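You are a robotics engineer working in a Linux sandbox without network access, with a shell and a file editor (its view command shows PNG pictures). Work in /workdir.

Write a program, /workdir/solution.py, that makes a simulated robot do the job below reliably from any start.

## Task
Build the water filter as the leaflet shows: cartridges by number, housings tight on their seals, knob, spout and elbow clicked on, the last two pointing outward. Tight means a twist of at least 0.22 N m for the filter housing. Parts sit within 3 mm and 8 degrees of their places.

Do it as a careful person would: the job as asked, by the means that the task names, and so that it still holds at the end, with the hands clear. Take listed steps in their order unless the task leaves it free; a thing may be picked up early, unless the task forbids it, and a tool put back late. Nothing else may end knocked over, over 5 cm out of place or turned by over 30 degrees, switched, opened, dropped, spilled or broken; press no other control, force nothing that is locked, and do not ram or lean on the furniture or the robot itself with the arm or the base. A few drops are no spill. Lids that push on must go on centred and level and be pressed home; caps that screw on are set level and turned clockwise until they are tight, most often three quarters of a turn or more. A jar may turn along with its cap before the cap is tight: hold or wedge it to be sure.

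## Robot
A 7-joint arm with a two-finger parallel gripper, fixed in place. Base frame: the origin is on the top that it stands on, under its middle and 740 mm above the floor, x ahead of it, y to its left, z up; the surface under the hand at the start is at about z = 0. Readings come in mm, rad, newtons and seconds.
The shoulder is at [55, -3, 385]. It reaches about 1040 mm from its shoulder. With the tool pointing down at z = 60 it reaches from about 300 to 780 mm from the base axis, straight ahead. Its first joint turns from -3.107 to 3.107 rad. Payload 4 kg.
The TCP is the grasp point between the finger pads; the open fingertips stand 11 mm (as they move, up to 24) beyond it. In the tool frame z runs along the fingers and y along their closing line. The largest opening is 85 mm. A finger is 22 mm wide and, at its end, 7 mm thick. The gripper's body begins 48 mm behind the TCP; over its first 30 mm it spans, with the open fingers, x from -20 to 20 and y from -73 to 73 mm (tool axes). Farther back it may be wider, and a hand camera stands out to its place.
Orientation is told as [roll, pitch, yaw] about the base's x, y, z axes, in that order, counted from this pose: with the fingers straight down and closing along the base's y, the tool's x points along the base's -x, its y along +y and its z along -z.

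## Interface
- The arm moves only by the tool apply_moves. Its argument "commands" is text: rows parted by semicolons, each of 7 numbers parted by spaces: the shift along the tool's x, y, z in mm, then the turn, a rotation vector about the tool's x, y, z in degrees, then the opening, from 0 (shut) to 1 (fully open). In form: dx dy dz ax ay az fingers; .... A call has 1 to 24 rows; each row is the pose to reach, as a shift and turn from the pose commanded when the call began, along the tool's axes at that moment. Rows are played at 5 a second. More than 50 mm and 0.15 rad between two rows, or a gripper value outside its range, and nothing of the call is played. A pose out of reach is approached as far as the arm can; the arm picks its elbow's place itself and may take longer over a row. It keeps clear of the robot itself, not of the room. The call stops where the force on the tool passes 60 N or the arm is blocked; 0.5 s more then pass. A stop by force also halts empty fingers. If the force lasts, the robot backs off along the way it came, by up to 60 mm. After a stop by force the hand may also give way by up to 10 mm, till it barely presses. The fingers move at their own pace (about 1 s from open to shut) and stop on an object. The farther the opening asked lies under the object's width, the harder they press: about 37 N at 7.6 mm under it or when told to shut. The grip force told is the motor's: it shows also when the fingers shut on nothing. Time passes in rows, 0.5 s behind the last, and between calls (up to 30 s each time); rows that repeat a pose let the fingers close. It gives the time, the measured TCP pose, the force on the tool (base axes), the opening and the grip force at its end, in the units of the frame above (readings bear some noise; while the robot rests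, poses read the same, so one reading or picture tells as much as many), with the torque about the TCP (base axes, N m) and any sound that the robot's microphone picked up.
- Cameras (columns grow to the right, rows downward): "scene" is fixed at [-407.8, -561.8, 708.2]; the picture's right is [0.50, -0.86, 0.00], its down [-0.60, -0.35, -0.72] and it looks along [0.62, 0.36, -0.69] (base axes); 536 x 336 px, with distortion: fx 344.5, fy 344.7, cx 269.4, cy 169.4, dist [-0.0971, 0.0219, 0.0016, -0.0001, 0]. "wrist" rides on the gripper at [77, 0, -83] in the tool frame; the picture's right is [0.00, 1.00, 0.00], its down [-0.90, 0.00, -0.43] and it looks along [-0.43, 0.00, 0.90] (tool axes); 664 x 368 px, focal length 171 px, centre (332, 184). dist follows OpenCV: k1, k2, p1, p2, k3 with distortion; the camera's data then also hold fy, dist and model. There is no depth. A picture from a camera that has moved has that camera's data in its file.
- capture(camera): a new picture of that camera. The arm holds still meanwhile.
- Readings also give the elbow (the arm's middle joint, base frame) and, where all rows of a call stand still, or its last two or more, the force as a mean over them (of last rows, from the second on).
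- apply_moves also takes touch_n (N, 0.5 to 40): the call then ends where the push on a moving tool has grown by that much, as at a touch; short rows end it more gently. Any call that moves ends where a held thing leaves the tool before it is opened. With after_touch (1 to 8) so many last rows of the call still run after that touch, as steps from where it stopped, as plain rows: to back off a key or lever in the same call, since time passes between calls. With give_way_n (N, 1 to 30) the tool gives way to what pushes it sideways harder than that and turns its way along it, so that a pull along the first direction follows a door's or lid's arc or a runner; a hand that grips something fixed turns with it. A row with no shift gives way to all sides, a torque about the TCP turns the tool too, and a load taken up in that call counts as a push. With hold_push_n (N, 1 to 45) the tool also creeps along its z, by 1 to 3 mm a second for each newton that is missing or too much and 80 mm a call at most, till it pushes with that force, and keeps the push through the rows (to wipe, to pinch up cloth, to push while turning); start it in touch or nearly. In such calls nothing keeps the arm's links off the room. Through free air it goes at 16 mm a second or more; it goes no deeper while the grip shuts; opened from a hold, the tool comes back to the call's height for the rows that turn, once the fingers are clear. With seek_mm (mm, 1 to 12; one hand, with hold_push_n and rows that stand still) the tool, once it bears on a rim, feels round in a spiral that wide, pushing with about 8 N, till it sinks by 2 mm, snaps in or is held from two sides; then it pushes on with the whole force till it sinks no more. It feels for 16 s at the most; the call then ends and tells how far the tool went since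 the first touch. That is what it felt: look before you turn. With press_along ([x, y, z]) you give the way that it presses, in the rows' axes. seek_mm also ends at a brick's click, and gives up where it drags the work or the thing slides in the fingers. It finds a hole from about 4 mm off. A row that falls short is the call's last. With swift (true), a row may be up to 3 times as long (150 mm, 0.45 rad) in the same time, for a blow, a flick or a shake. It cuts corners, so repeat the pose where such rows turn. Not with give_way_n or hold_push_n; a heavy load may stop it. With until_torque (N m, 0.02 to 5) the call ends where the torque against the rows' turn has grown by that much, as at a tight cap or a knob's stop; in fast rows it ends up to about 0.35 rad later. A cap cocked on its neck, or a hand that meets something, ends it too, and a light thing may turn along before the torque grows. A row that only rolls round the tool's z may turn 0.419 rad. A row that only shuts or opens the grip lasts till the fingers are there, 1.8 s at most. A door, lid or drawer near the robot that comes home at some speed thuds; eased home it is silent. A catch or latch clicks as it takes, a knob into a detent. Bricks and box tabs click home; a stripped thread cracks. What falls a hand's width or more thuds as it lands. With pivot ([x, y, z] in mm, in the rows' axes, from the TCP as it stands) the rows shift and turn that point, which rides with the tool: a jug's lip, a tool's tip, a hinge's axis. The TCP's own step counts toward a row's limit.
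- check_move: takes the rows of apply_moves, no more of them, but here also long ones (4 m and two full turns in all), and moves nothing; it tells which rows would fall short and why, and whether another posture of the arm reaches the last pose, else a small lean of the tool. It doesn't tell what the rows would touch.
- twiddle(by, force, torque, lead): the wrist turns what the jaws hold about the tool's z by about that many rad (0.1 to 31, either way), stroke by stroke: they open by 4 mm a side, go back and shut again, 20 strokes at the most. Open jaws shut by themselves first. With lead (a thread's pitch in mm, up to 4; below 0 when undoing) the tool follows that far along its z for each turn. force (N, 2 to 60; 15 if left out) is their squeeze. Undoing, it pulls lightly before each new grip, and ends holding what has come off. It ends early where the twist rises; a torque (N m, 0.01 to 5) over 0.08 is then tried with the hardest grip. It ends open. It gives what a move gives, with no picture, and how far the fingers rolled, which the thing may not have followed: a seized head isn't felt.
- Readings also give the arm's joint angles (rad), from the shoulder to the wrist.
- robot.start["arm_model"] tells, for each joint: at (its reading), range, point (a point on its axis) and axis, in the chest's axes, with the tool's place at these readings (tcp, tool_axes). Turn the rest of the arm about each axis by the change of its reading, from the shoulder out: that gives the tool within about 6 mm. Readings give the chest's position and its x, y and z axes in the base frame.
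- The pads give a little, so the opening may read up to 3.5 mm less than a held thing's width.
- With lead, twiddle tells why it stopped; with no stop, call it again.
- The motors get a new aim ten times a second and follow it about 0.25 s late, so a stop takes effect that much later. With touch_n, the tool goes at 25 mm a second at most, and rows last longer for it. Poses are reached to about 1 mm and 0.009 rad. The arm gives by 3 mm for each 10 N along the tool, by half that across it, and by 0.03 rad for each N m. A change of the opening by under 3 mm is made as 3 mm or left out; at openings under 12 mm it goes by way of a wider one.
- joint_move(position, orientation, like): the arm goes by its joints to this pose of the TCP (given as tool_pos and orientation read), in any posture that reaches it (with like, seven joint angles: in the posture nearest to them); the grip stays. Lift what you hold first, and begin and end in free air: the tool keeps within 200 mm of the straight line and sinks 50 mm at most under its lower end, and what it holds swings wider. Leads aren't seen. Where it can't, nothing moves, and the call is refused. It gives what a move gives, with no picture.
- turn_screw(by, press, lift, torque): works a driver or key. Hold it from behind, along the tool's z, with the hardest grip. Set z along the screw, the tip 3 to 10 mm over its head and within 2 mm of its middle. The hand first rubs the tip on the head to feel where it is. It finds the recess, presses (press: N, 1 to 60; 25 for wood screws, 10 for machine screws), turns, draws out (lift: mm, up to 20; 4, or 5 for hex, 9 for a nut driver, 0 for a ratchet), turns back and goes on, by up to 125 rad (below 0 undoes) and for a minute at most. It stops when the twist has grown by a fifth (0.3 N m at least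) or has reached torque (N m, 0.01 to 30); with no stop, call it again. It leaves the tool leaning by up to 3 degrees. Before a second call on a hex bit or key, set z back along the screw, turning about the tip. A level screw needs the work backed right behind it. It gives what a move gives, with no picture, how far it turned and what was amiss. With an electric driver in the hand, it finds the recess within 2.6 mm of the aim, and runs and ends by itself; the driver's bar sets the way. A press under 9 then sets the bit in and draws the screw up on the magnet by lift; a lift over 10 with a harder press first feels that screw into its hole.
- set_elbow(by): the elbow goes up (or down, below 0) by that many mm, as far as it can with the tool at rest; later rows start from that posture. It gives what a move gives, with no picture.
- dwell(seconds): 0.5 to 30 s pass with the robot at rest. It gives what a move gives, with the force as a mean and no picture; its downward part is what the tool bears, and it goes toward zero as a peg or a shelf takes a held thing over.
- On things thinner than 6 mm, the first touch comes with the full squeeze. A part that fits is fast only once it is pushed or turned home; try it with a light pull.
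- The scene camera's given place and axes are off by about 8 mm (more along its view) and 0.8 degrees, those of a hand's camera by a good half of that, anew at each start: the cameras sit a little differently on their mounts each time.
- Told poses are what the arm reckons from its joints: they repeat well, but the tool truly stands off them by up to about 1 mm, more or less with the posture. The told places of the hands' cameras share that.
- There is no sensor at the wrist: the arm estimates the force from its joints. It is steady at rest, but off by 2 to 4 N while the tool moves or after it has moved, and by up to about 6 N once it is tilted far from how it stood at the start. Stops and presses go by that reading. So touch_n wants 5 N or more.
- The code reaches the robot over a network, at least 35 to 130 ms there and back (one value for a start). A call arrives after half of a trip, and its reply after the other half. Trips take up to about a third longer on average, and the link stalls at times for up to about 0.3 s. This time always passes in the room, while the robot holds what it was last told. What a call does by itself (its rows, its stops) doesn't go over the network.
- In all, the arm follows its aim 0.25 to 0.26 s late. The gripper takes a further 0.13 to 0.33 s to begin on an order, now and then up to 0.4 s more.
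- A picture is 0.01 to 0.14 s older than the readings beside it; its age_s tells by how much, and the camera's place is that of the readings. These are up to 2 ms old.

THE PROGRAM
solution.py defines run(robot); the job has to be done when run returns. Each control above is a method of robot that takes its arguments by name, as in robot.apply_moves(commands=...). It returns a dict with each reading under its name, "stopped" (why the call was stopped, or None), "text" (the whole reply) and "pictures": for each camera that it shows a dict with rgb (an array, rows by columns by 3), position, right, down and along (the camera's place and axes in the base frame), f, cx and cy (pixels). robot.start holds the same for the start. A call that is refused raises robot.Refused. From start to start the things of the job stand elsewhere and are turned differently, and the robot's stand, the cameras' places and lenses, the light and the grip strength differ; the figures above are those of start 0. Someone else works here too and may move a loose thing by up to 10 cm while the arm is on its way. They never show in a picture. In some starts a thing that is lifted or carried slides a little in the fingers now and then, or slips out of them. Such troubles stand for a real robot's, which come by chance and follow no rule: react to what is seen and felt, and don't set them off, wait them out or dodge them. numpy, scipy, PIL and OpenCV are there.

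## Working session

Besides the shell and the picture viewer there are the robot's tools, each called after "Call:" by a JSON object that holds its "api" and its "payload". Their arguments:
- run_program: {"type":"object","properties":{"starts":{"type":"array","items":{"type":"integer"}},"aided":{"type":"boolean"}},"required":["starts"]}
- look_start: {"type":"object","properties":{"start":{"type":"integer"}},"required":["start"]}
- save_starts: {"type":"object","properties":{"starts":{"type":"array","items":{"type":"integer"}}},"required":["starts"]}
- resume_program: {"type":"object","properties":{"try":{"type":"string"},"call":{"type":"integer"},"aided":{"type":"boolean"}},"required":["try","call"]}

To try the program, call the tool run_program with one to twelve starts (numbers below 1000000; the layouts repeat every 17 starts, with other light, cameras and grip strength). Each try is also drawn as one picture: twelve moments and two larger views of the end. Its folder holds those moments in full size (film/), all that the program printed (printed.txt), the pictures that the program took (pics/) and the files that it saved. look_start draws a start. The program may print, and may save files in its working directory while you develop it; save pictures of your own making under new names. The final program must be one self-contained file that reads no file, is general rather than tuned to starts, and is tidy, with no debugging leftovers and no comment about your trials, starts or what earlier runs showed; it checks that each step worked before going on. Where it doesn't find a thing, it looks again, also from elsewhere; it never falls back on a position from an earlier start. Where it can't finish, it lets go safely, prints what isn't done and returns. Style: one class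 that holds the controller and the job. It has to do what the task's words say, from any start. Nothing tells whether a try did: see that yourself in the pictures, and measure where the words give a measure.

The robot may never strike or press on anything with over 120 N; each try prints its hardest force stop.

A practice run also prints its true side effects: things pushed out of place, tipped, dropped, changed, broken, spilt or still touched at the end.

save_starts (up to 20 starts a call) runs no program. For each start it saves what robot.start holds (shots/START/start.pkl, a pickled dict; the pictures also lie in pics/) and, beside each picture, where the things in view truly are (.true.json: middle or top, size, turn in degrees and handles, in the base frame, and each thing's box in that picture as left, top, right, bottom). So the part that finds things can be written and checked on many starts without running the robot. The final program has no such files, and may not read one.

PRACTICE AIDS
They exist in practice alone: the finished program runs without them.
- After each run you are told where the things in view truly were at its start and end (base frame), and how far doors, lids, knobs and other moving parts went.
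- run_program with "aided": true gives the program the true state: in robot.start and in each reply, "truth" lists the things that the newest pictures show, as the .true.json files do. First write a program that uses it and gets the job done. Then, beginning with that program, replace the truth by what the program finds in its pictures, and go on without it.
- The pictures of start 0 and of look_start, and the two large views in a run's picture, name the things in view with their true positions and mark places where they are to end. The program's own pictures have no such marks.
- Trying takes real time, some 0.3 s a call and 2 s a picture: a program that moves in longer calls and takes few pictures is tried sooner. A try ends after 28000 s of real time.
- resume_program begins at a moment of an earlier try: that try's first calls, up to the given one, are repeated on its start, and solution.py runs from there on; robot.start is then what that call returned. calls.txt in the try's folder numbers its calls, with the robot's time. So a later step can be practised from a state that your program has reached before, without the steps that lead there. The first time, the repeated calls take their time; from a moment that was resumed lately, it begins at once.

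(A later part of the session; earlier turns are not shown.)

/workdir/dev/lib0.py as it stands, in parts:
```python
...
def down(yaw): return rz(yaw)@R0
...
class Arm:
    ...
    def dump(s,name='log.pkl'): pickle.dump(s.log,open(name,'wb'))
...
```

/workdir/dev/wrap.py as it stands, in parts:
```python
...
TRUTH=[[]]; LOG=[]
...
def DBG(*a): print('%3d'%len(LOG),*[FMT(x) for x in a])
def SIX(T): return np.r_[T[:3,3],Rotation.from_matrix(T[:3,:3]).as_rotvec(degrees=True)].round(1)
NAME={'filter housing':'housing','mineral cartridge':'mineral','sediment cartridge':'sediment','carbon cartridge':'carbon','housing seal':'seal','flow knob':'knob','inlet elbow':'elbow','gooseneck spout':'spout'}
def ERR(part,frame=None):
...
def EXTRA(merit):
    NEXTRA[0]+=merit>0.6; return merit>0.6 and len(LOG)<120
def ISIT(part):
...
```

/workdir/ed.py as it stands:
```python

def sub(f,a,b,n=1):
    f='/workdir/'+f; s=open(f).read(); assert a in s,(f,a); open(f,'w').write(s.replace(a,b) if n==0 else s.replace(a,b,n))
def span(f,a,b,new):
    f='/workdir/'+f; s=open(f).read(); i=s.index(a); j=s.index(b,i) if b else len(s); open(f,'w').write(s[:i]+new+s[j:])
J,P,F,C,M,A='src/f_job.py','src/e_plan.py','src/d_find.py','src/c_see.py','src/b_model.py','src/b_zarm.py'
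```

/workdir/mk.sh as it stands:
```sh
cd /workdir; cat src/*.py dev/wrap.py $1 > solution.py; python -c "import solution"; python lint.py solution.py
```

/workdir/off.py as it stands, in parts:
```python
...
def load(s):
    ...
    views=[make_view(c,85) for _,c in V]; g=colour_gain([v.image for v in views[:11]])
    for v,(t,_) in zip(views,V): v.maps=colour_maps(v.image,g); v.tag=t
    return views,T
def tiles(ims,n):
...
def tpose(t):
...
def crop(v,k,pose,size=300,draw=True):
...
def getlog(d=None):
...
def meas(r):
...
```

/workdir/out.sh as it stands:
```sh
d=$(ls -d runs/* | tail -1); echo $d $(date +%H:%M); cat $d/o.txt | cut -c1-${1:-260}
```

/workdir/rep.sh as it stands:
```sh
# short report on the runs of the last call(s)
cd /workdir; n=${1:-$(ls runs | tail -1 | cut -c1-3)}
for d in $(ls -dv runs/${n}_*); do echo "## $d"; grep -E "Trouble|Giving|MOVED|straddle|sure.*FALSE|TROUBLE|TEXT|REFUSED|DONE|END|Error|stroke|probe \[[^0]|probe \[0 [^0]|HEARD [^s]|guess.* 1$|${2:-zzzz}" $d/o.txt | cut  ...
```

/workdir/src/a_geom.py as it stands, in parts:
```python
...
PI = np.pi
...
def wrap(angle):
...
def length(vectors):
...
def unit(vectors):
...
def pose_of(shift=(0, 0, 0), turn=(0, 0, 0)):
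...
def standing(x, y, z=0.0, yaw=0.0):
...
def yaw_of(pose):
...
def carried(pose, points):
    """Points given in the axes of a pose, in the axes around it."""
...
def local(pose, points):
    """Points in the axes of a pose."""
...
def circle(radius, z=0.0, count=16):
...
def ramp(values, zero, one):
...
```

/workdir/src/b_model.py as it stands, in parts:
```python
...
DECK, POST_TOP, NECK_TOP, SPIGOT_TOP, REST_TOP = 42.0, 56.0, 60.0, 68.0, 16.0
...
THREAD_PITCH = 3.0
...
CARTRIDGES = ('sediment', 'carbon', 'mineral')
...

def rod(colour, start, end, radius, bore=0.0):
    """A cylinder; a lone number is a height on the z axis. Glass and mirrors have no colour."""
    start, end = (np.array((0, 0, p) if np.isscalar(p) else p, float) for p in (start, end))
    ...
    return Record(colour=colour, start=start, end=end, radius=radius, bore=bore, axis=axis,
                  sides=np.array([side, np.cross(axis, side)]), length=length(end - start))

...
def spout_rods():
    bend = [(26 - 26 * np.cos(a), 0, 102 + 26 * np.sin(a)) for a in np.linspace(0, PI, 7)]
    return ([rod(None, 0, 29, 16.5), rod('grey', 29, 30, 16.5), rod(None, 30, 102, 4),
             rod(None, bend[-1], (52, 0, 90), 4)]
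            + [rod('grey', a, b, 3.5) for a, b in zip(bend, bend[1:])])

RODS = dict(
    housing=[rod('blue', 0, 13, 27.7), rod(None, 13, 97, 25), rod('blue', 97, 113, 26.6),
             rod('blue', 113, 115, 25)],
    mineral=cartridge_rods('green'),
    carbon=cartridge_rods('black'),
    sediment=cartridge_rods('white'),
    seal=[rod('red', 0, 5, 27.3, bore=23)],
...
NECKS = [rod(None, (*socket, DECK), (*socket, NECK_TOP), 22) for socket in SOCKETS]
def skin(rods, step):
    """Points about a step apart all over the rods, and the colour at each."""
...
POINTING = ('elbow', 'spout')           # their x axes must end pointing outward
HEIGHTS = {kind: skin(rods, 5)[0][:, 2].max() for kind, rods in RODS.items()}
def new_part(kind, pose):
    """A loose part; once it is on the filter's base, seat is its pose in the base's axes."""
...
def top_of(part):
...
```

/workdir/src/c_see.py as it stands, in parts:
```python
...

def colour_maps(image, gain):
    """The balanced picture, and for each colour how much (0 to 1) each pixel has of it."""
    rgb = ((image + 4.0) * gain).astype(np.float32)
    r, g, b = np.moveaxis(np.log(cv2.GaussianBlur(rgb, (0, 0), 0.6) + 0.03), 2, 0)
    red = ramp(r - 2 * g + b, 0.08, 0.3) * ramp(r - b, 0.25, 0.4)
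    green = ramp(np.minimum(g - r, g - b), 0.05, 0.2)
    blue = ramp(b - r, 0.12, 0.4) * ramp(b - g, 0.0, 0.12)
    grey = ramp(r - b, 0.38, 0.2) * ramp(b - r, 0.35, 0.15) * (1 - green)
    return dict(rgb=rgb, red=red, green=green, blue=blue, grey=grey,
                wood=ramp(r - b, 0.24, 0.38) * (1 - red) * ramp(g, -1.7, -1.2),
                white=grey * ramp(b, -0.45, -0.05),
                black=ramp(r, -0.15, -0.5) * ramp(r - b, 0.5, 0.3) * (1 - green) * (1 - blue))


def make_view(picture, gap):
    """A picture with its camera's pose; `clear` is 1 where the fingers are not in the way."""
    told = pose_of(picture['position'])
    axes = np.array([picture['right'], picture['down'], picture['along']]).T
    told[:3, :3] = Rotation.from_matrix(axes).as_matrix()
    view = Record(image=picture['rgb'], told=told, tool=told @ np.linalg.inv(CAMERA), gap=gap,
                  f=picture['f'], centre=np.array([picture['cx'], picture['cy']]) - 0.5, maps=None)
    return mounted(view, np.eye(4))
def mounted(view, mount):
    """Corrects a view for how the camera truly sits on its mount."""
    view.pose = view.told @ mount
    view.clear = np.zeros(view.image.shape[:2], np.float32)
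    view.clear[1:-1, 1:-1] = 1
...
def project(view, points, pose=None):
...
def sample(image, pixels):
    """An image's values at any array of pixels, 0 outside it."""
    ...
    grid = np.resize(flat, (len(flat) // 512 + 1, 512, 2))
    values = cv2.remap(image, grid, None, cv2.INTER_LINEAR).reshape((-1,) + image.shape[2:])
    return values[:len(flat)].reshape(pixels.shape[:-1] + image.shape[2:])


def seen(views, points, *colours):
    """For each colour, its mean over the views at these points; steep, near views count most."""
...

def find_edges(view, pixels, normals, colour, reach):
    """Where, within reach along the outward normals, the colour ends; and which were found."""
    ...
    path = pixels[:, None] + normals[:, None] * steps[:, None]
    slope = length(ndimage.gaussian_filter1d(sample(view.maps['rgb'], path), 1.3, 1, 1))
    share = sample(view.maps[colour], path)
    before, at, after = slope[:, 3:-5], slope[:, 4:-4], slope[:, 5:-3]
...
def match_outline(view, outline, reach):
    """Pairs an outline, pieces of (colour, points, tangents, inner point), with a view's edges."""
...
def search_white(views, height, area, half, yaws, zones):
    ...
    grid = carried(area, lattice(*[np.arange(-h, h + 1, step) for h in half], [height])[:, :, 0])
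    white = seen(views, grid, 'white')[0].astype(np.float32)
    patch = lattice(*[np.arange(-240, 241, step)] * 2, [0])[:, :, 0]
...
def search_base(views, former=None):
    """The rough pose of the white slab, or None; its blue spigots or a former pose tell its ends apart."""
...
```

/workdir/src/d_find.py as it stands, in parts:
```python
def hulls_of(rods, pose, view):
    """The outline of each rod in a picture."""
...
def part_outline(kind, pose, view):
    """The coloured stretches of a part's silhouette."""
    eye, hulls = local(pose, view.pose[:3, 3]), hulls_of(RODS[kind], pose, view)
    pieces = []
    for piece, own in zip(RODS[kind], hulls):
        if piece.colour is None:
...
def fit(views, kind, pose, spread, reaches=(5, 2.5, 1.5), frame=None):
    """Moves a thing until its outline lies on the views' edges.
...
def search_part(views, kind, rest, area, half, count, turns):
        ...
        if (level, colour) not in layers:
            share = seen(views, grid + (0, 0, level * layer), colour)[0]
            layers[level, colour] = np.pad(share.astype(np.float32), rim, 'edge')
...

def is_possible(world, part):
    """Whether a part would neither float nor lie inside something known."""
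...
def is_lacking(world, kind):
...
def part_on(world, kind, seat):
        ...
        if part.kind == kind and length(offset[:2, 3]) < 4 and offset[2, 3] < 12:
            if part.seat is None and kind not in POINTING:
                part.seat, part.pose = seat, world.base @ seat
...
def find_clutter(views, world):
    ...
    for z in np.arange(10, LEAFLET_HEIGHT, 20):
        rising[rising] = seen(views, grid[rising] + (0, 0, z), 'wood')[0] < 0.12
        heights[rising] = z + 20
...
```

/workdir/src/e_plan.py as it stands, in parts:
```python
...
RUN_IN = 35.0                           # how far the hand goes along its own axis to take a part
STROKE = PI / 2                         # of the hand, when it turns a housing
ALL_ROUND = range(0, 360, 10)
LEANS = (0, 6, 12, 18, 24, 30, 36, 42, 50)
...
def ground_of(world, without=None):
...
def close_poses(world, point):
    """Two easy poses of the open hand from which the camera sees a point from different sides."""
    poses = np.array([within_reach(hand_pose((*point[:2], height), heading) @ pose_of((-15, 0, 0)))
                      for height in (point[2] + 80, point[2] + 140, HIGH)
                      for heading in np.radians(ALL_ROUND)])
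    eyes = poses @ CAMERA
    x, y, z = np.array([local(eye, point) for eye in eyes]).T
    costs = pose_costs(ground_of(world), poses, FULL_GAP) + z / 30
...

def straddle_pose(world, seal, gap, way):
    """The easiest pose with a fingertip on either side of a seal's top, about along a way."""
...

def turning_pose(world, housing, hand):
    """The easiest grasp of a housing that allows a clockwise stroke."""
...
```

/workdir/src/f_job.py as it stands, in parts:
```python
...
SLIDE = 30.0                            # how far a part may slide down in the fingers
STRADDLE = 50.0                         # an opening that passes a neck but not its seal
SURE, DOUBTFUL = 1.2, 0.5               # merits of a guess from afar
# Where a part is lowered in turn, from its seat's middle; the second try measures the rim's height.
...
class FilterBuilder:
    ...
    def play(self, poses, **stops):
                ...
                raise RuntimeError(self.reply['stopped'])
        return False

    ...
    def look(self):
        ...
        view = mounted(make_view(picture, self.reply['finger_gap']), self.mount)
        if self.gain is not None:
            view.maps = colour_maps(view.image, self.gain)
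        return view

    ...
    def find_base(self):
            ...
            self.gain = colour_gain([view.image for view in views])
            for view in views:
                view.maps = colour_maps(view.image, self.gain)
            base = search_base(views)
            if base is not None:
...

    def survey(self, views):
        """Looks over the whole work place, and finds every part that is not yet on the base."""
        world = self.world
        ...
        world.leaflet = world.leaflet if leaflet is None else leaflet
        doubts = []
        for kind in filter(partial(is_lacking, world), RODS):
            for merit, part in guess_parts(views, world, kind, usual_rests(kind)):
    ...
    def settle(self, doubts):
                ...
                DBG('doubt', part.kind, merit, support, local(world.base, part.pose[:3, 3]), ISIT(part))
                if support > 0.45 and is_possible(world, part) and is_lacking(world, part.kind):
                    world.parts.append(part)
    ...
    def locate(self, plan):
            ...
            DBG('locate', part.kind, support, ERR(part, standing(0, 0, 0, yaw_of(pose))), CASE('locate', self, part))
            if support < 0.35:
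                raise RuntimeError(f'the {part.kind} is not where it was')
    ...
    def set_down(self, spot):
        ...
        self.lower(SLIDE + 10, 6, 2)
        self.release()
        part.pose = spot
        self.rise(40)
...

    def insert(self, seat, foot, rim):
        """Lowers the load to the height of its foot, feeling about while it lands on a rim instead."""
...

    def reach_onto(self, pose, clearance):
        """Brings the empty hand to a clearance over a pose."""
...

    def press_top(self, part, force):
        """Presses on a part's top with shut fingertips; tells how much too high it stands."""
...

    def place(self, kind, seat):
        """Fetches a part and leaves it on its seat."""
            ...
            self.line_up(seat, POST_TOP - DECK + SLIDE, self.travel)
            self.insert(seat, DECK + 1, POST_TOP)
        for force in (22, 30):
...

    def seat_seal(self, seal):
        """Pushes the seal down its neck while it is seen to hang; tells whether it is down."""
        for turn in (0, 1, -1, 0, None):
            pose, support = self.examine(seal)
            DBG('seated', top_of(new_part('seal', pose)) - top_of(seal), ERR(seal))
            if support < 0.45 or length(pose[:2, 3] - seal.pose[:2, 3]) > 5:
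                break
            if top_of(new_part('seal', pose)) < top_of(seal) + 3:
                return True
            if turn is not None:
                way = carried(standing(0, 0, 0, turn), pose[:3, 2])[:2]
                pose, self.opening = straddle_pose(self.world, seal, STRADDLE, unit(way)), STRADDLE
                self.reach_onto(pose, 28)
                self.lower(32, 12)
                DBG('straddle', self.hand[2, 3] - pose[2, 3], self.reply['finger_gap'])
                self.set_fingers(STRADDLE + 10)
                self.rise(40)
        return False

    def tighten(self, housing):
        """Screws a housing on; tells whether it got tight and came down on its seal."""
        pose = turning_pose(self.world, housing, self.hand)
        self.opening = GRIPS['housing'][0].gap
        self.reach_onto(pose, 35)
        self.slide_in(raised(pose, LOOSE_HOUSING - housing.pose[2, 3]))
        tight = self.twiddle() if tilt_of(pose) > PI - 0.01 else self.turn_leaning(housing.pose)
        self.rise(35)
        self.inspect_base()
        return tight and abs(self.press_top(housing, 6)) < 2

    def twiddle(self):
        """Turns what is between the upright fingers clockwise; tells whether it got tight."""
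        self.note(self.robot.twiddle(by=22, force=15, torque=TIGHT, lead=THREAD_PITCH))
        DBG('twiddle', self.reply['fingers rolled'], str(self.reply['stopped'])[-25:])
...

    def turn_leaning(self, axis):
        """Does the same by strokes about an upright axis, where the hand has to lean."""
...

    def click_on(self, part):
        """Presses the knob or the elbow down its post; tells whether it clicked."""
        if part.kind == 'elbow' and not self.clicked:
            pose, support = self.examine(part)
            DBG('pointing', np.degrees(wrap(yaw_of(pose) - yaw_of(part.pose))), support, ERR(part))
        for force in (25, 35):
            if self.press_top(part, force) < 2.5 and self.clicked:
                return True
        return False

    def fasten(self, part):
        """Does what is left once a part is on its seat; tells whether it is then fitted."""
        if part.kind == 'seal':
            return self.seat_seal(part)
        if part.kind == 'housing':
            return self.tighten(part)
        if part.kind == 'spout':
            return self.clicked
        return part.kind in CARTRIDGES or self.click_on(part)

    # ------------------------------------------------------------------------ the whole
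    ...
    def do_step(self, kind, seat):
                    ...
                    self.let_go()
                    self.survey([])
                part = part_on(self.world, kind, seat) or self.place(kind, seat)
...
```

```bash
cd /workdir && cat > t21.py <<'E'
exec(open('off.py').read()); import re
for d in sorted(glob.glob('runs/02[12]_*')):
    try: S,L=getlog('/workdir/'+d)
    except Exception: continue
    lines=open(d+'/o.txt').read().split('\n'); o=[]
    for n,l in enumerate(lines):
        if 'load seal' in l and 'examine' in lines[n+1]:
            i=int(l.split()[0]); j=int(lines[n+1].split()[0]); c=[c for c in S['cases'] if c['i']==j][0]
            six=np.array(re.search(r'\[(.*)\]',lines[n+1])[1].split(),float); H=meas(L[i+1][2]); H0=meas(L[i][2])
            up=(c['pose']@pose_of(turn=np.radians(six[3:])))[:3,2]; hi=-local(standing(0,0,0,yaw_of(H)),up)[:2]
            o.append(re.search(r'\[.*\]',l)[0]+l[-2:]+('T' if L[i+1][2]['stopped'] else '')+(' HI %d'%np.degrees(np.arctan2(hi[1],hi[0])) if six[2]>5 else ''))
    print(d[-11:],' | '.join(o))
S,L=getlog('022_start11')
for i in (213,218,219,220,226,230,232,234,236,238):
    r=L[i-1][2]
    if 'joint angles' in r: print(i,L[i-1][0],np.round(r['joint angles'],2),to_polar(meas(r)),r.get('strokes',''))
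print(L[218][2]['text'][:200]); print([j['range'] for j in S['arm_model']['joints']])
E
python t21.py
```

```text
/021_start4 [0.5 0.6 0.4] 1 | [1.2 0.1 0.8] 1 HI -158 | [0 0.9 0.7] 0
/021_start7 [0.6 0.7 1.4] 1 | [0.9 -0.2 1.1] 1 HI 162 | [-0.4 -0.3 1.2] 0 HI -84
022_start11 [-0.6 -0.2 1] 1 | [-0.6 0.5 1.9] 4 HI 176 | [0.2 0 1.9] 3 HI -87
022_start12 [-0.8 0.1 0.7] 1 | [-0.4 0.4 0.9] 1 | [-0 0.7 0.8] 1 HI 168
022_start13 [0.7 -0 1.1] 0 | [1.9 1 0.9] 0 | [1.4 0.5 1.9] 4 HI -164
022_start14 [0.4 -0.2 0.3] 0 | [1.2 -0.6 1] 0 HI 134 | [-0.1 -0.2 1.7] 2
022_start15 [0.3 -0.9 1.1] 0 | [-0.4 -0.7 1.9] 2 HI 46 | [0.9 -0.9 0.4] 0 HI -135
/022_start2 [-0.2 -0.3 0.4] 3 | [1.4 0.3 1.4] 1 HI 161 | [0.6 -0 0.5] 0 HI 103
/022_start7 [0.5 0.2 1.1] 1 | [1 0.3 1.3] 2 | [-0.3 -0.2 1.4] 1
/022_start9 [0.9 -0.5 1.4] 3 HI 155 | [0 0.1 1.1] 3 HI 145 | [-0.1 -0 0.7] 1
213 apply_moves [-0.62  0.42  0.41  2.41 -0.34  0.47  0.43] [ -0.93 271.27 166.4    0.05   0.11   0.  ] 
218 apply_moves [-0.76  0.37  0.23  2.5  -0.28  0.3   0.88] [ -0.94 239.39 166.5    0.58   0.     0.  ] 
219 twiddle [-0.1   0.62  1.19  2.53 -1.07  0.65 -3.07] [ -0.93 236.27 162.5    1.96   0.01   0.01] 5
220 apply_moves [ 0.11  0.74  1.6   2.49 -0.96  0.95 -3.06] [ -0.93 235.38 197.1    1.96   0.01   0.  ] 
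230 apply_moves [-1.    0.78  1.64  1.78 -0.76  1.67 -3.03] [ -1.92 401.95 340.2    2.4   -0.2   -0.  ] 
232 apply_moves [-1.19  0.75  1.87  2.01 -0.67  1.64 -2.91] [ -2.3  319.95 340.     2.4   -0.2    0.  ] 
236 set_elbow [-1.44  0.82  1.61  1.7  -0.8   1.71 -3.05] [ -2.3 426.9 340.    2.4  -0.2   0. ] 
238 apply_moves [-1.5   1.12  1.95  1.7  -1.04  2.05 -3.06] [ -2.3  426.65 339.3    2.15  -0.2   -0.  ] 
time_s: 524.4
tool_pos: [198.2, -190.9, 162.5]
orientation: [-0.005, -0.007, -2.115]
force: [-1.0, -2.0, -0.1]
mean force: [-1.16, -1.83, -0.15]
moment: [0.31, -0.05, -0.15]
finger_gap: 69.2
finger_foTraceback (most recent call last):
  File "/workdir/t21.py", line 17, in <module>
    print(L[218][2]['text'][:200]); print([j['range'] for j in S['arm_model']['joints']])
                                                               ~~~~~~~~~~~~~~^^^^^^^^^^
KeyError: 'joints'
```

```bash
cd /workdir && cat > t22.py <<'E'
exec(open('t20.py').read().split("if __name")[0])
def truth_of(L,i,kind):
    T=[tpose(t)[1] for t in L[i-1][2]['truth'] if NAME.get(t['name'])==kind and t['tilt']<3]; return T
def prev_capture(L,i):
    return max(j for j in range(1,i) if L[j-1][0]=='capture')
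def cview2(L,c,i):
    gap=[l[2]['finger_gap'] for l in L[:i] if 'finger_gap' in l[2]][-1]
    return cview(L,dict(c,i=i,gap=gap))
if __name__=='__main__':
  ims=[]
  for d in ('2','14','15','12'):
    S,L=getlog('022_start'+d)
    for c in S['cases']:
        if c['kind']=='spout' and c['tag']=='examine':
            T=truth_of(L,c['i'],'spout')
            if T and length(T[0][:3,3]-c['pose'][:3,3])<26:
                print(d,SIX(np.linalg.inv(T[0])@c['pose']))
                for i in (prev_capture(L,c['i']),c['i']): ims.append(crop(cview2(L,c,i),'spout',T[0],300,False))
                break
  cv2.imwrite('v/a.png',tiles(ims,4))
E
python t22.py
```

```text
2 [ 0.56 -0.34  0.    0.    0.   -0.84]
14 [ 0.84 -0.04  0.    0.    0.   -1.94]
15 [-0.47 -0.63  0.    0.    0.   -0.96]
12 [-0.1   1.39  0.    0.    0.   -2.54]
```

View /workdir/v/a.png

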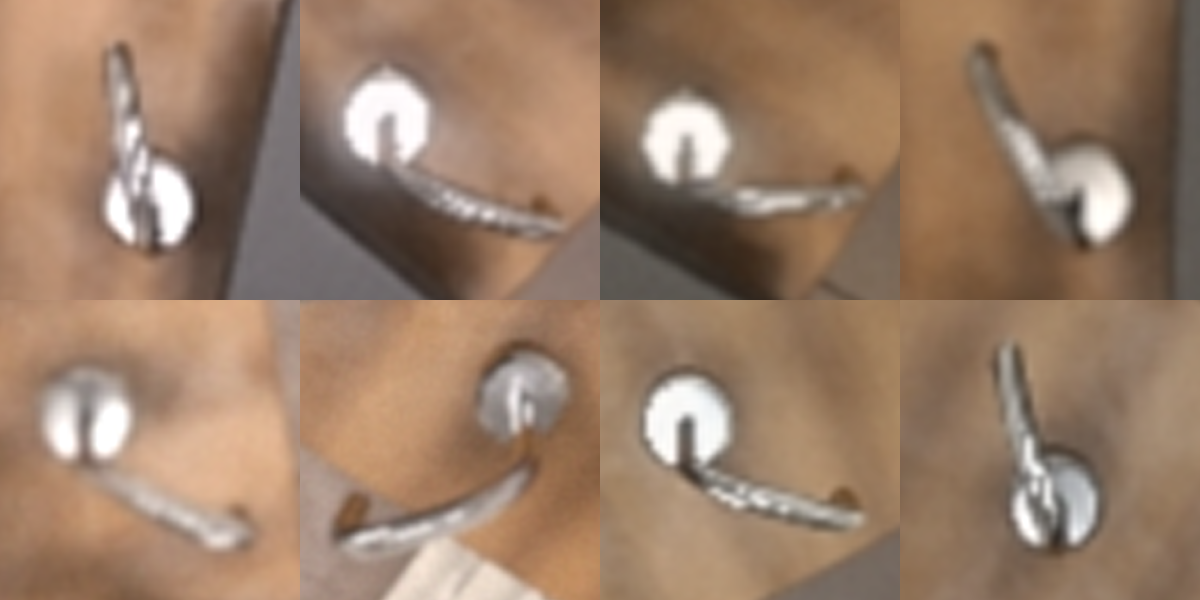

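```bash
cd /workdir && cat > t23.py <<'E'
exec(open('t22.py').read().split("if __name__=='__main__':\n  ims")[0])
import os
if not os.path.exists('data/spout.pkl'):
    D=[]
    for d in sorted(glob.glob('runs/02[02]_*')):
        try: S,L=getlog('/workdir/'+d)
        except Exception: continue
        cs=[c for c in S['cases'] if c['kind']=='spout' and c['tag']!='load']
        for n,c in enumerate(cs):
            if c['tag']=='locate' and not(n and cs[n-1]['tag']=='locate' and c['i']-cs[n-1]['i']<4): continue
            T=truth_of(L,c['i'],'spout'); T=T[0] if T and length(T[0][:3,3]-c['pose'][:3,3])<15 else None
            D.append((d[5:],c,T,[(pic(L,i),[l[2]['finger_gap'] for l in L[:i] if 'finger_gap' in l[2]][-1]) for i in (prev_capture(L,c['i']),c['i'])]))
    pickle.dump(D,open('data/spout.pkl','wb'))
D=pickle.load(open('data/spout.pkl','rb'))
def V(c,ps):
    o=[]
    for p,g in ps: v=mounted(make_view(p,g),c['mount']); v.maps=colour_maps(v.image,c['gain']); o.append(v)
    return o
def ev(name,verb=0):
    R={'examine':[],'locate':[]};F=[]
    for d,c,T,ps in D:
        vs=V(c,ps); q,s=fit(vs,'spout',c['pose'],(6,6,0,0,0,0.3))
        if T is None: F.append(s)
        else: R[c['tag']].append(np.r_[s,SIX(np.linalg.inv(T)@q)[[0,1,5]],local(standing(*q[:3,3],yaw_of(c['hand'])),T[:3,3])[:2]])
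    print(name,'false',np.sort(F)[-3:])
    for k,r in R.items():
        r=np.array(r); print('  ',k,len(r),'sup',np.sort(r[:,0])[:4],'mean',r[:,1:].mean(0),'sd',r[:,1:].std(0))
        if verb and k=='locate': print(r)
if __name__=='__main__':
    RODS['spout'][0].hides=True; ev('old')
    RODS['spout'][0].hides=False; ev('new',1)
    for r in (3,4):
        for p in RODS['spout'][4:]: p.radius=r
        ev('r%s'%r)
E
python - <<'E'
exec(open('/workdir/ed.py').read())
sub(M,'''def rod(colour, start, end, radius, bore=0.0):
    """A cylinder; a lone number is a height on the z axis. Glass and mirrors have no colour."""''','''def rod(colour, start, end, radius, bore=0.0, hides=True):
    """A cylinder; a lone number is a height on the z axis. Glass and mirrors have no colour.

    With hides, the edges of a part's other rods do not show within its outline.
    """''')
sub(M,"sides=np.array([side, np.cross(axis, side)]), length=length(end - start))","sides=np.array([side, np.cross(axis, side)]), length=length(end - start), hides=hides)")
sub(M,"rod(None, 0, 29, 16.5), rod('grey', 29, 30, 16.5), rod(None, 30, 102, 4),\n             rod(","rod(None, 0, 29, 16.5, hides=False), rod('grey', 29, 30, 16.5),\n             rod(None, 30, 102, 4), rod(")
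sub(F,"    eye, hulls = local(pose, view.pose[:3, 3]), hulls_of(RODS[kind], pose, view)\n    pieces = []\n    for piece, own in zip(RODS[kind], hulls):","    rods = [piece for piece in RODS[kind] if piece.hides]\n    eye, hulls = local(pose, view.pose[:3, 3]), hulls_of(rods, pose, view)\n    pieces = []\n    for piece, own in zip(rods, hulls):")
E
python t23.py
```

```text
old false [0.16 0.17 0.17]
   examine 16 sup [0.29 0.3  0.35 0.35] mean [ 1.18 -0.51 -0.   -0.53  0.77] sd [1.39 0.94 1.04 1.41 1.27]
   locate 6 sup [0.46 0.63 0.68 0.72] mean [ 1.   -0.18 -0.13 -0.78  0.22] sd [0.61 0.39 1.12 0.87 0.36]
new false [0.21 0.22 0.22]
   examine 16 sup [0.27 0.32 0.33 0.34] mean [ 1.31 -0.34 -0.35 -0.41  1.06] sd [1.66 0.71 0.85 1.38 1.38]
   locate 6 sup [0.48 0.62 0.69 0.7 ] mean [ 1.03 -0.07 -0.46 -1.16  0.17] sd [0.85 0.48 0.88 0.67 0.45]
[[ 0.62  1.   -0.83 -0.02 -1.01  0.82]
 [ 0.79  1.29 -0.03 -1.11 -1.29  0.01]
 [ 0.48  0.33  0.65 -0.7  -0.31 -0.66]
 [ 0.8   1.99 -0.44  0.79 -2.    0.43]
 [ 0.7   1.96 -0.09  0.16 -1.96  0.08]
 [ 0.69 -0.39  0.32 -1.9  -0.4   0.31]]
r3 false [0.2  0.22 0.23]
   examine 16 sup [0.27 0.28 0.32 0.32] mean [ 1.49 -0.35 -0.6  -0.3   1.18] sd [1.74 0.69 1.18 1.5  1.45]
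   locate 6 sup [0.41 0.65 0.67 0.69] mean [ 0.86 -0.09 -0.33 -0.93  0.13] sd [0.81 0.45 0.87 0.72 0.43]
r4 false [0.21 0.21 0.22]
   examine 16 sup [0.34 0.34 0.35 0.35] mean [ 1.04 -0.22 -0.45 -0.57  0.76] sd [1.3  1.06 1.17 0.93 1.48]
   locate 6 sup [0.47 0.66 0.72 0.73] mean [ 1.13 -0.09 -0.59 -1.33  0.25] sd [0.95 0.51 0.86 0.63 0.44]
```

```bash
cd /workdir && cat > t24.py <<'E'
exec(open('t23.py').read().split("if __name__=='__main__':\n    RODS")[0])
def over(v,k,pose,size=400,reach=2.5):
    P=carried(pose,skin(RODS[k],4)[0]); uv=project(v,P); c=(uv.max(0)+uv.min(0))/2; s=size/((uv.max(0)-uv.min(0)).max()*1.1+6)
    M=np.array([[s,0,size/2-s*c[0]],[0,s,size/2-s*c[1]]]); im=cv2.warpAffine(np.ascontiguousarray(v.image[:,:,::-1]),M,(size,size),flags=cv2.INTER_CUBIC)
    o=part_outline(k,pose,v); m=match_outline(v,o,reach)
    for pts,col in ((project(v,np.vstack([p[1] for p in o])),(0,0,255)),(m.pixels,(0,255,0))):
        for p in (pts-c)*s+size/2: cv2.circle(im,(int(round(p[0])),int(round(p[1]))),1,col,-1)
    return im
if __name__=='__main__':
  ims=[];seen_=set()
  for d,c,T,ps in D:
    if T is not None and (d,c['tag']) not in seen_ and (d,c['tag']) in (('022_start15','examine'),('022_start2','examine'),('020_start8','locate')):
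        seen_.add((d,c['tag'])); ims+=[over(v,'spout',T) for v in V(c,ps)]
  cv2.imwrite('v/a.png',tiles(ims,3))
E
python t24.py
```

```text
(no output)
```

View /workdir/v/a.png

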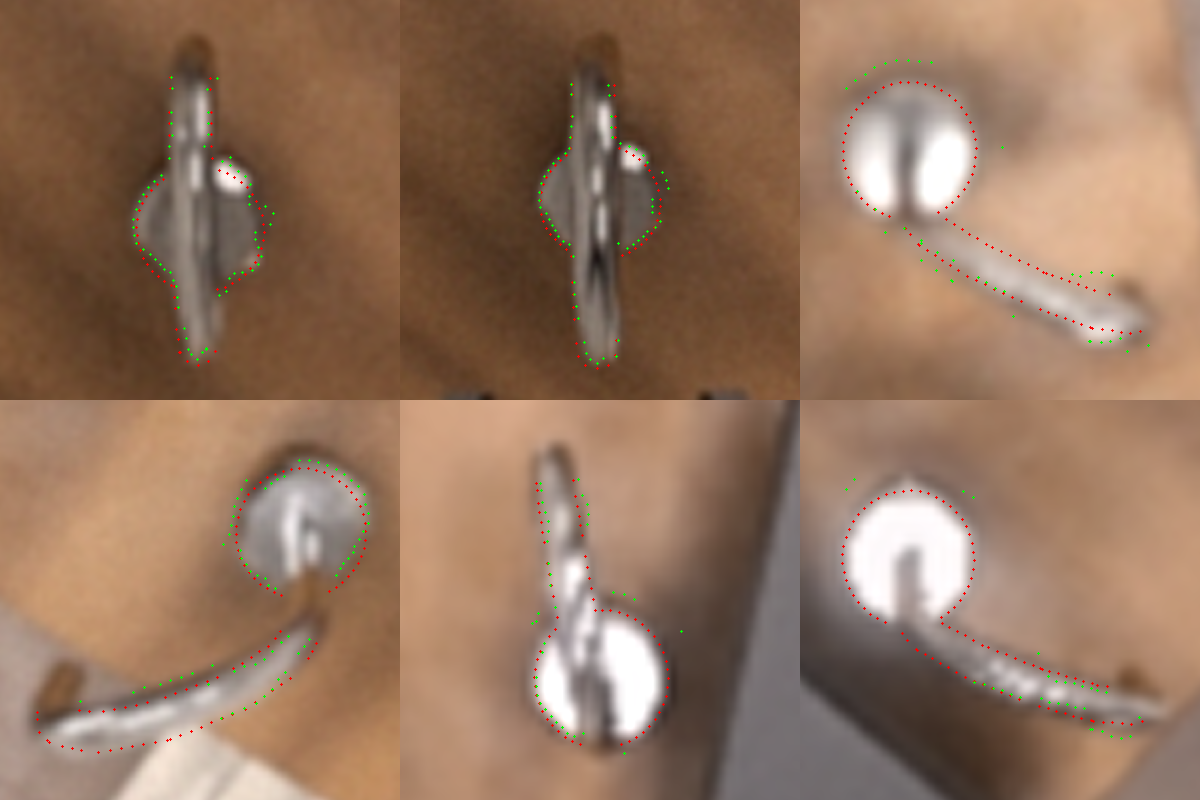

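```bash
cd /workdir && python - <<'E'
exec(open('/workdir/ed.py').read())
sub(M,"rod('grey', 29, 30, 16.5)","rod('chrome', 29, 30, 16.5)")
sub(M,"rod('grey', a, b, 3.5)","rod('chrome', a, b, 4)")
span(C,"def colour_maps","def make_view",'''def colour_maps(image, gain):
    """For each colour, how much of it (in per cent) each pixel has; shining chrome counts double."""
    rgb = ((image + 4.0) * gain).astype(np.float32)
    r, g, b = np.moveaxis(np.log(cv2.GaussianBlur(rgb, (0, 0), 0.6) + 0.03), 2, 0)
    red = ramp(r - 2 * g + b, 0.08, 0.3) * ramp(r - b, 0.25, 0.4)
    green = ramp(np.minimum(g - r, g - b), 0.05, 0.2)
    blue = ramp(b - r, 0.12, 0.4) * ramp(b - g, 0.0, 0.12)
    grey = ramp(r - b, 0.38, 0.2) * ramp(b - r, 0.35, 0.15) * (1 - green)
    shares = dict(red=red, green=green, blue=blue, white=grey * ramp(b, -0.45, -0.05),
                  chrome=CH(grey, b, image),
                  wood=ramp(r - b, 0.24, 0.38) * (1 - red) * ramp(g, -1.7, -1.2),
                  black=ramp(r, -0.15, -0.5) * ramp(r - b, 0.5, 0.3) * (1 - green) * (1 - blue))
    return {colour: np.uint8(100 * share + 0.5) for colour, share in shares.items()}


def coloured(view, gain):
    view.gain, view.maps = gain, colour_maps(view.image, gain)
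    return view


''')
sub(C," - 0.5, maps=None)"," - 0.5)")
sub(C,"view.clear = np.zeros(view.image.shape[:2], np.float32)","view.clear = np.zeros(view.image.shape[:2], np.uint8)")
sub(C,"values = cv2.remap(image, grid, None, cv2.INTER_LINEAR).reshape((-1,) + image.shape[2:])\n    return values[:len(flat)]","values = cv2.remap(np.float32(image), grid, None, cv2.INTER_LINEAR)\n    return values.reshape((-1,) + image.shape[2:])[:len(flat)]")
span(C,"def seen(","def find_edges",'''def seen(views, points, colour):
    """A colour's mean share over the views at these points; steep, near views count most."""
    weights, shares = 0.0, 0.0
    for view in views:
        pixels = project(view, points)
        way = view.pose[:3, 3] - points
        weight = sample(view.clear, pixels) * (way[..., 2] / length(way)) ** 3 * 400 / length(way)
        weights += weight
        shares += weight * np.minimum(sample(view.maps[colour], pixels) / 100, 1)
    return shares / np.maximum(weights, 0.3)


''')
sub(C,"sample(view.maps['rgb'], path)","sample(view.image, path) * view.gain")
sub(C,"share = sample(view.maps[colour], path)","share = sample(view.maps[colour], path) / 100")
sub(C,"'white')[0]","'white')"); sub(F,"colour)[0]","colour)"); sub(F,"'wood')[0]","'wood')")
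sub(J,"""        if self.gain is not None:
            view.maps = colour_maps(view.image, self.gain)
        return view""","        return view if self.gain is None else coloured(view, self.gain)")
sub(J,"""            for view in views:
                view.maps = colour_maps(view.image, self.gain)
            base = search_base(views)""","            base = search_base([coloured(view, self.gain) for view in views])")
sub('t20.py',"v.maps=colour_maps(v.image,c['gain'])","coloured(v,c['gain'])")
sub('t23.py',"v.maps=colour_maps(v.image,c['gain'])","coloured(v,c['gain'])")
sub('off.py',"v.maps=colour_maps(v.image,g)","coloured(v,g)")
E
cat > t25.py <<'E'
exec(open('t23.py').read().split("if __name__=='__main__':\n    RODS")[0])
print([round(float(np.log(259*c['gain'][2])),2) for d,c,T,ps in D if c['tag']=='locate' or T is not None])
for lo,hi in ((-0.2,0.5),(0,0.5),(0.1,0.8),(-0.4,0.8)):
    CH=lambda grey,b,im: grey+ramp(b,lo,hi)
    for h in (True,False):
        RODS['spout'][0].hides=h; ev((lo,hi,h))
E
python t25.py
```

```text
[1.23, 0.92, 0.73, 1.14, 0.72, 0.72, 0.72, 0.72, 0.87, 0.86, 0.86, 0.86, 0.64, 0.64, 0.64, 0.64, 0.72, 0.72, 0.72, 0.72, 1.0, 1.0]
(-0.2, 0.5, True) false [0.2  0.24 0.25]
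   examine 16 sup [0.57 0.57 0.58 0.59] mean [ 0.35  0.19  0.11 -0.64 -0.03] sd [0.46 0.92 1.62 0.53 0.72]
   locate 6 sup [0.74 0.74 0.8  0.82] mean [ 0.6  -0.25 -0.41 -0.03  0.15] sd [0.85 0.38 1.05 1.04 0.41]
(-0.2, 0.5, False) false [0.24 0.24 0.27]
   examine 16 sup [0.57 0.57 0.59 0.6 ] mean [ 0.21  0.3  -0.07 -0.63  0.04] sd [0.38 0.87 1.55 0.48 0.65]
   locate 6 sup [0.74 0.76 0.77 0.82] mean [ 0.91 -0.19 -0.67 -1.32  0.19] sd [1.27 0.52 0.64 0.85 0.51]
(0, 0.5, True) false [0.21 0.22 0.24]
   examine 16 sup [0.54 0.57 0.58 0.59] mean [ 0.38  0.15 -0.01 -0.66 -0.07] sd [0.44 0.93 1.61 0.52 0.72]
   locate 6 sup [0.74 0.75 0.75 0.82] mean [ 0.66 -0.24 -0.34 -0.05  0.17] sd [0.89 0.38 1.01 1.11 0.4 ]
(0, 0.5, False) false [0.24 0.25 0.25]
   examine 16 sup [0.56 0.56 0.58 0.58] mean [ 0.23  0.26 -0.15 -0.65 -0.04] sd [0.35 0.9  1.59 0.47 0.64]
   locate 6 sup [0.73 0.74 0.76 0.82] mean [ 0.92 -0.17 -0.7  -1.29  0.19] sd [1.23 0.53 0.67 0.85 0.51]
(0.1, 0.8, True) false [0.21 0.22 0.23]
   examine 16 sup [0.48 0.52 0.54 0.54] mean [ 0.42 -0.03  0.08 -0.74 -0.11] sd [0.4  1.02 2.07 0.56 0.7 ]
   locate 6 sup [0.72 0.74 0.75 0.8 ] mean [ 0.72 -0.24 -0.19 -0.14  0.2 ] sd [0.79 0.41 0.93 1.06 0.42]
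(0.1, 0.8, False) false [0.24 0.24 0.24]
   examine 16 sup [0.52 0.55 0.56 0.57] mean [ 0.25  0.05  0.07 -0.79 -0.12] sd [0.31 1.09 2.36 0.54 0.65]
   locate 6 sup [0.73 0.75 0.75 0.8 ] mean [ 0.8  -0.23 -0.32 -1.16  0.23] sd [1.19 0.52 0.58 0.86 0.52]
(-0.4, 0.8, True) false [0.2  0.22 0.23]
   examine 16 sup [0.53 0.55 0.57 0.57] mean [ 0.39  0.16 -0.02 -0.72 -0.02] sd [0.39 1.   2.22 0.53 0.72]
   locate 6 sup [0.72 0.76 0.81 0.82] mean [ 0.63 -0.21 -0.47 -0.02  0.16] sd [0.87 0.36 1.09 1.08 0.37]
(-0.4, 0.8, False) false [0.24 0.25 0.26]
   examine 16 sup [0.54 0.57 0.57 0.58] mean [ 0.25  0.27 -0.2  -0.71 -0.  ] sd [0.36 0.97 2.12 0.5  0.67]
   locate 6 sup [0.73 0.75 0.77 0.82] mean [ 0.93 -0.19 -0.69 -1.33  0.21] sd [1.26 0.5  0.63 0.84 0.48]
```

```bash
cd /workdir && python - <<'E'
exec(open('/workdir/ed.py').read())
sub(M,'''def rod(colour, start, end, radius, bore=0.0, hides=True):
    """A cylinder; a lone number is a height on the z axis. Glass and mirrors have no colour.

    With hides, the edges of a part's other rods do not show within its outline.
    """''','''def rod(colour, start, end, radius, bore=0.0):
    """A cylinder; a lone number is a height on the z axis. Glass and mirrors have no colour."""''')
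sub(M,", hides=hides)",")")
sub(M,"rod(None, 0, 29, 16.5, hides=False), rod('chrome', 29, 30, 16.5),\n             rod(None, 30, 102, 4), rod(","rod(None, 0, 29, 16.5), rod('chrome', 29, 30, 16.5), rod(None, 30, 102, 4),\n             rod(")
sub(F,"    rods = [piece for piece in RODS[kind] if piece.hides]\n    eye, hulls = local(pose, view.pose[:3, 3]), hulls_of(rods, pose, view)\n    pieces = []\n    for piece, own in zip(rods, hulls):","    eye, hulls = local(pose, view.pose[:3, 3]), hulls_of(RODS[kind], pose, view)\n    pieces = []\n    for piece, own in zip(RODS[kind], hulls):")
sub(C,"CH(grey, b, image)","grey + ramp(b, -0.2, 0.5)")
E
sed -n '322,326p' runs/022_start12/calls.txt | cut -c1-100
cat > dev/x2.py <<'E'
def _build(self):
    self.opening=0; self.aim=self.hand; p=self.aim
    DBG('start',self.hand[:3,3],self.reply['force'])
    for r in (1.5,3,4.5):
        self.play([pose_of(o)@p for o in circle(r,0,12)]+[p,p],hold_push_n=25)
        DBG(r,self.hand[:3,3],self.reply['force'],self.clicked,self.reply['text'][-150:] if r==1.5 else '')
        p=self.aim=raised(p,self.hand[2,3]-p[2,3])
        if self.clicked: break
    self.rise(60); self.set_fingers(85); self.look(); print([(t['centre'],t['yaw'],t['tilt']) for t in TRUTH[0] if 'elbow' in t['name'] or 'base' in t['name']])
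FilterBuilder.build=_build
E
./mk.sh dev/x2.py
```

```text
322 886.1 s apply_moves
323 887.5 s apply_moves
324 891.9 s apply_moves
325 893.3 s apply_moves
326 895.2 s apply_moves
```

Call:
{"api": "resume_program", "payload": {"try": "022_start12", "call": 324, "aided": true}}

```text
start 12: the program ran to its end; ended at 899 s after 4 calls; force stops 0; side effects: none; picture: runs/023_start12/film.png
truly, at the start (base frame, mm): water filter base middle [237.0, 357.0, 34.0], turned -85.0 degrees; housing seal middle [398.0, 349.0, 19.0], turned -86.0 degrees; sediment cartridge middle [280.0, 586.0, 50.0], turned -75.0 degrees; housing seal middle [405.0, 259.0, 19.0], turned -86.0 degrees; carbon cartridge middle [185.0, 603.0, 50.0], turned -75.0 degrees; housing seal middle [412.0, 170.0, 19.0], turned -86.0 degrees; mineral cartridge middle [399.0, 562.0, 50.0], turned 71.0 degrees; filter housing middle [190.0, 112.0, 58.0], turned -70.0 degrees; filter housing middle [312.0, 100.0, 58.0], turned -148.0 degrees; filter housing middle [416.0, 20.0, 58.0], turned -87.0 degrees; gooseneck spout middle [241.0, -29.0, 65.0], turned -45.0 degrees; inlet elbow middle [287.0, 729.0, 18.0], turned -38.0 degrees; flow knob middle [267.0, 666.0, 13.0], turned -145.0 degrees; leaflet middle [562.0, 337.0, 133.0], turned -88.0 degrees; seal rest middle [405.0, 259.0, 8.0], turned -86.0 degrees
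truly, at the end (base frame, mm): water filter base middle [236.0, 357.0, 34.0], turned -86.0 degrees; housing seal middle [237.0, 442.0, 44.0], turned -57.0 degrees; sediment cartridge middle [238.0, 442.0, 92.0], turned -55.0 degrees; carbon cartridge middle [244.0, 357.0, 92.0], turned -85.0 degrees; mineral cartridge middle [250.0, 273.0, 92.0], turned 70.0 degrees; filter housing middle [250.0, 272.0, 104.0], turned -30.0 degrees; filter housing middle [244.0, 357.0, 104.0], turned -117.0 degrees; filter housing middle [238.0, 442.0, 104.0], turned -39.0 degrees; gooseneck spout middle [241.0, -29.0, 65.0], turned -45.0 degrees; inlet elbow middle [233.0, 510.0, 60.0], turned -87.0 degrees; flow knob middle [220.0, 209.0, 55.0], turned -95.0 degrees; seal rest middle [405.0, 259.0, 8.0], turned -86.0 degrees; leaflet middle [562.0, 337.0, 133.0], turned -88.0 degrees; new cartridge middle [220.0, 865.0, 41.0], turned -180.0 degrees; scrap tray middle [350.0, 853.0, 11.0], turned -90.0 degrees
```

```bash
cd /workdir && ./out.sh; python calls.py 022_start12 323 328 30
```

```text
runs/023_start12 06:49
  0 start [232.7 512.8 104.3] [-0.4 -1 1.3]
  1 HEARD snap
  1 1.5 [233.1 513.5 102.9] [-1.4 -9 24.7] 1 's z of: [4.363, -3.316]
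chest position: [-0.1, -0.2, 384.9]
chest axes: [[1.0, 0.0, 0.0002], [0.0, 1.0, 0.0004], [-0.0002, -0.0004, 1.0]]
heard: snap
[([236.0, 357.0, 34.0], -86.0, 0), ([233.0, 510.0, 60.0], -87.0, 0)]
END calls 4 cpu 0 time 899.2
323 apply  3 [232.9 511.1 117.6] F [ 0. -1. -0.] gap 0.0/23  
324 apply {'touch_n': 25} 21 [232.7 512.7 104.3] F [-0. -1.  1.] gap 0.0/19 stopped in row 18: the force o 
325 apply  3 [233.1 511.7 123.5] F [-0. -1. -2.] gap 0.0/23  
326 apply  3 [232.8 511.6 131.9] F [-0. -2. -3.] gap 0.0/24  
327 apply  3 [232.7 511.5 117.7] F [ 0. -2. -1.] gap 0.0/24  
328 apply {'touch_n': 35} 24 [232.1 514.8 104.4] F [-2. -2.  2.] gap 0.0/23 stopped in row 20: the force o 
```

```bash
cd /workdir && grep -h pointing runs/022_*/o.txt; grep -h "doubt" runs/022_*/o.txt | grep FALSE | sort -k5,5nr | head -5; grep -h " sure " runs/022_*/o.txt | grep -c FALSE; grep -h "probe" runs/022_*/o.txt | awk '{print $3,$4}' | sort | uniq -c; python - <<'E'
exec(open('/workdir/ed.py').read())
sub(P,'''    """Two easy poses of the open hand from which the camera sees a point from different sides."""
''','''    """Two easy poses of the open hand from which the camera sees a point from different sides.

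    They are above any part whose place is not known.
    """
    level = max([point[2]] + [HEIGHTS[kind] for kind in RODS if is_lacking(world, kind)])
''')
sub(P,'''for height in (point[2] + 80, point[2] + 140, HIGH)
                      for''','for height in (level + 80, level + 140, HIGH) for')
span(P,"def straddle_pose","def turning_pose",'''def straddle_pose(world, seal, way):
    """The easiest pose with the fingers astride a neck and one of them on its seal, about that way.

    Gives also the way from the neck to that finger.
    """
    poses = np.repeat(poses_onto(carried(seal.pose, (0, 0, HEIGHTS['seal'])), STRADDLE, LEANS[:4]), 2, 0)
    ways = poses[:, :3, 1] * np.resize([1, -1], len(poses))[:, None]
    poses[:, :3, 3] -= ways * (STRADDLE / 2 - NECKS[0].radius)
    best = (pose_costs(ground_of(world, seal), poses, STRADDLE) - 20 * ways @ way).argmin()
    return poses[best], ways[best]


''')
sub(J,"STRADDLE = 50.0                         # an opening that passes a neck but not its seal\n","")
sub(P,"STROKE = PI","STRADDLE = 56.0                         # an opening that passes a neck with room to spare\nSTROKE = PI")
span(J,"    def seat_seal(","    def tighten(",'''    def seat_seal(self, seal):
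        """Pushes the seal down its neck while it is seen to hang; tells whether it is down."""
        for _ in range(6):
            pose, support = self.examine(seal)
            DBG('seated', top_of(new_part('seal', pose)) - top_of(seal), ERR(seal))
            if not is_shown(seal, support) or length(pose[:2, 3] - seal.pose[:2, 3]) > 5:
                break
            if top_of(new_part('seal', pose)) < top_of(seal) + 3:
                return True
            self.push_seal(seal, unit(pose[:3, 2] * (-1, -1, 0)))
        return False

    def push_seal(self, seal, way):
        """Runs a finger down one side of the neck, as close to it as it will go."""
        pose, way = straddle_pose(self.world, seal, way)
        self.opening = STRADDLE
        self.reach_onto(pose, 28)
        for room in (0.7, 1.5, 2.3, 3.1):
            self.move(pose_of(room * way) @ raised(pose, 22))
            self.lower(25, 12)
            excess = self.hand[2, 3] - pose[2, 3]
            DBG('straddle', room, excess, self.reply['finger_gap'])
            if excess < 9:
                break
            self.rise(22 - excess)
        self.set_fingers(STRADDLE + 12)
        self.rise(40)

''')
sub(J,'''        self.rise(35)
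        self.inspect_base()
        return tight and abs(self.press_top(housing, 6)) < 2
''','''        self.rise(35)
        self.inspect_base()
        excess = self.press_top(housing, 6)
        if not tight and abs(excess) < 4:
            raise RuntimeError('the housing is not yet tight')
        return abs(excess) < 2
''')
span(J,"        self.note(self.robot.twiddle(","    def turn_leaning",'''        stop = None
        for _ in range(3):
            if not stop:
                self.note(self.robot.twiddle(by=16, force=15, torque=TIGHT, lead=THREAD_PITCH))
                stop = self.reply['stopped']
                DBG('twiddle', self.reply['fingers rolled'], str(stop)[-25:], self.reply['joint angles'])
        self.opening = self.reply['finger_gap']
        self.rise(35)
        self.move(self.aim @ standing(0, 0, 0, 0.9 * self.reply['joint angles'][-1]))
        DBG('unwound', self.reply['joint angles'])
        return 'torque asked for' in str(stop)

''')
span(J,"    def press_top(","    def place(",'''    def touch_top(self, part):
        """Brings the shut fingertips onto a part's top; tells how much too high it stands."""
        pose = press_pose(self.world, part, self.hand)
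        self.opening = 0
        self.reach_onto(pose, 20)
        self.lower(28, 6, 2)
        DBG('top', self.hand[2, 3] - pose[2, 3])
        return self.hand[2, 3] - pose[2, 3]

''')
sub(J,"        excess = self.press_top(housing, 6)\n","        excess = self.touch_top(housing)\n        self.rise(20)\n")
span(J,"    def click_on(","    def fasten(",'''    def click_on(self, part):
        """Presses the knob or the elbow home with a small circling motion, if it stands right."""
        if part.kind in POINTING and not self.clicked:
            pose, support = self.examine(part)
            DBG('pointing', np.degrees(wrap(yaw_of(pose) - yaw_of(part.pose))), support, ERR(part))
            if is_shown(part, support) and abs(wrap(yaw_of(pose) - yaw_of(part.pose))) > 0.09:
                return False
        if abs(self.touch_top(part)) > 5:
            return False
        for radius, force in ((0.5, 25), (1.5, 25), (3, 25), (2, 35)):
            self.play([pose_of(offset) @ self.aim for offset in circle(radius, 0, 12)] + [self.aim] * 2,
                      hold_push_n=force, press_along=(-self.aim[2, :3]).tolist())
            self.aim = raised(self.aim, self.hand[2, 3] - self.aim[2, 3])
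            DBG('press', radius, self.reply['force'], self.hand[2, 3])
            if self.clicked:
                self.rise(30)
                return True
        return False

''')
span(J,"    def insert(","    def reach_onto",'''    def insert(self, seat, foot, rim, push=0):
        """Lowers the load to the height of its foot, feeling about while it lands on a rim instead.

        With a push, it must also click under that force.
        """
        part, goal, depth = self.load.part, self.world.base @ seat, rim - foot
        for probe in PROBES:
            aside = pose_of(carried(standing(0, 0, 0, yaw_of(self.hand)), (*probe, 0))) @ goal
            self.move(self.holding(raised(aside, part.pose[2, 3] - goal[2, 3])))
            self.lower(part.pose[2, 3] - foot + 4, 6, 2.5)
            DBG('probe', probe, part.pose[2, 3])
            if part.pose[2, 3] < rim - depth / 2:
                if push:
                    self.lower(25, push, 2)
                if self.clicked or not push:
                    return
            rim = max(rim, part.pose[2, 3])
            self.rise(depth + 10)
        raise RuntimeError(f'the {part.kind} did not go onto its seat')

''')
span(J,"            self.insert(seat, DECK + 1, POST_TOP)","        self.release()\n        part.pose, part.seat","            self.insert(seat, DECK + 1, POST_TOP, 24 * (kind == 'spout'))\n")
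sub(J,'''        if part.kind == 'spout':
            return self.clicked
        return part.kind in CARTRIDGES or self.click_on(part)''','''        return part.kind in CARTRIDGES or self.clicked or self.click_on(part)''')
sub(J," in POINTING and not self.clicked:"," in POINTING:")
sub(J,"def survey(self, views):\n        \"\"\"Looks over the whole work place, and finds every part that is not yet on the base.\"\"\"","def survey(self, views, hunches=()):\n        \"\"\"Looks over the whole work place, and at any hunches, for the parts not yet on the base.\"\"\"")
sub(J,"        doubts = []\n","        doubts = [(DOUBTFUL + 0.4, part) for part in hunches]\n")
sub(J,"self.survey([])","self.survey([], [new_part(kind, self.world.base @ seat)])")
sub(J,"if support > 0.45 and is_possible","if is_shown(part, support) and is_possible")
sub(J,"if support < 0.35:","if not is_shown(part, support + 0.05):")
sub(F,"def is_possible",'''def is_shown(part, support):
    """Whether that share of its outline proves a part; a white one hardly stands out on the base."""
    return support > (0.25 if RODS[part.kind][0].colour == 'white' and part.pose[2, 3] > DECK - 5 else 0.42)


def is_possible''')
sub('dev/wrap.py',"return merit>0.6 and len(LOG)<120","return False")
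sub('rep.sh',"straddle|","")
E
./mk.sh
```

```text
320 pointing -1.89 0.43 true [-0.5 -1.3 1] tilt 0 yaw -1
346 pointing -2.87 0.21 true [1.6 -0.6 1] tilt 0 yaw -1
322 pointing -1.9 0.54 true [0.4 0.3 1] tilt 0 yaw -2
349 pointing 0.74 0.37 true [-0.5 -0.9 1] tilt 0 yaw 0
339 pointing -0.72 0.45 true [0 0.2 1] tilt 0 yaw -0
336 pointing -0.81 0.44 true [-0.3 -0.5 1] tilt 0 yaw 0
 67 doubt knob 0.81 0.26 [-472.5 -164 0] FALSE
 73 doubt knob 0.87 0.24 [-547.9 -60.7 0] FALSE
 58 doubt knob 0.89 0.23 [-539.4 81.8 0] FALSE
 73 doubt elbow 0.67 0.23 [345.6 -20.9 0] FALSE
 71 doubt knob 0.77 0.21 [-536.1 -62.4 0] FALSE
0
     54 [0 0]
```

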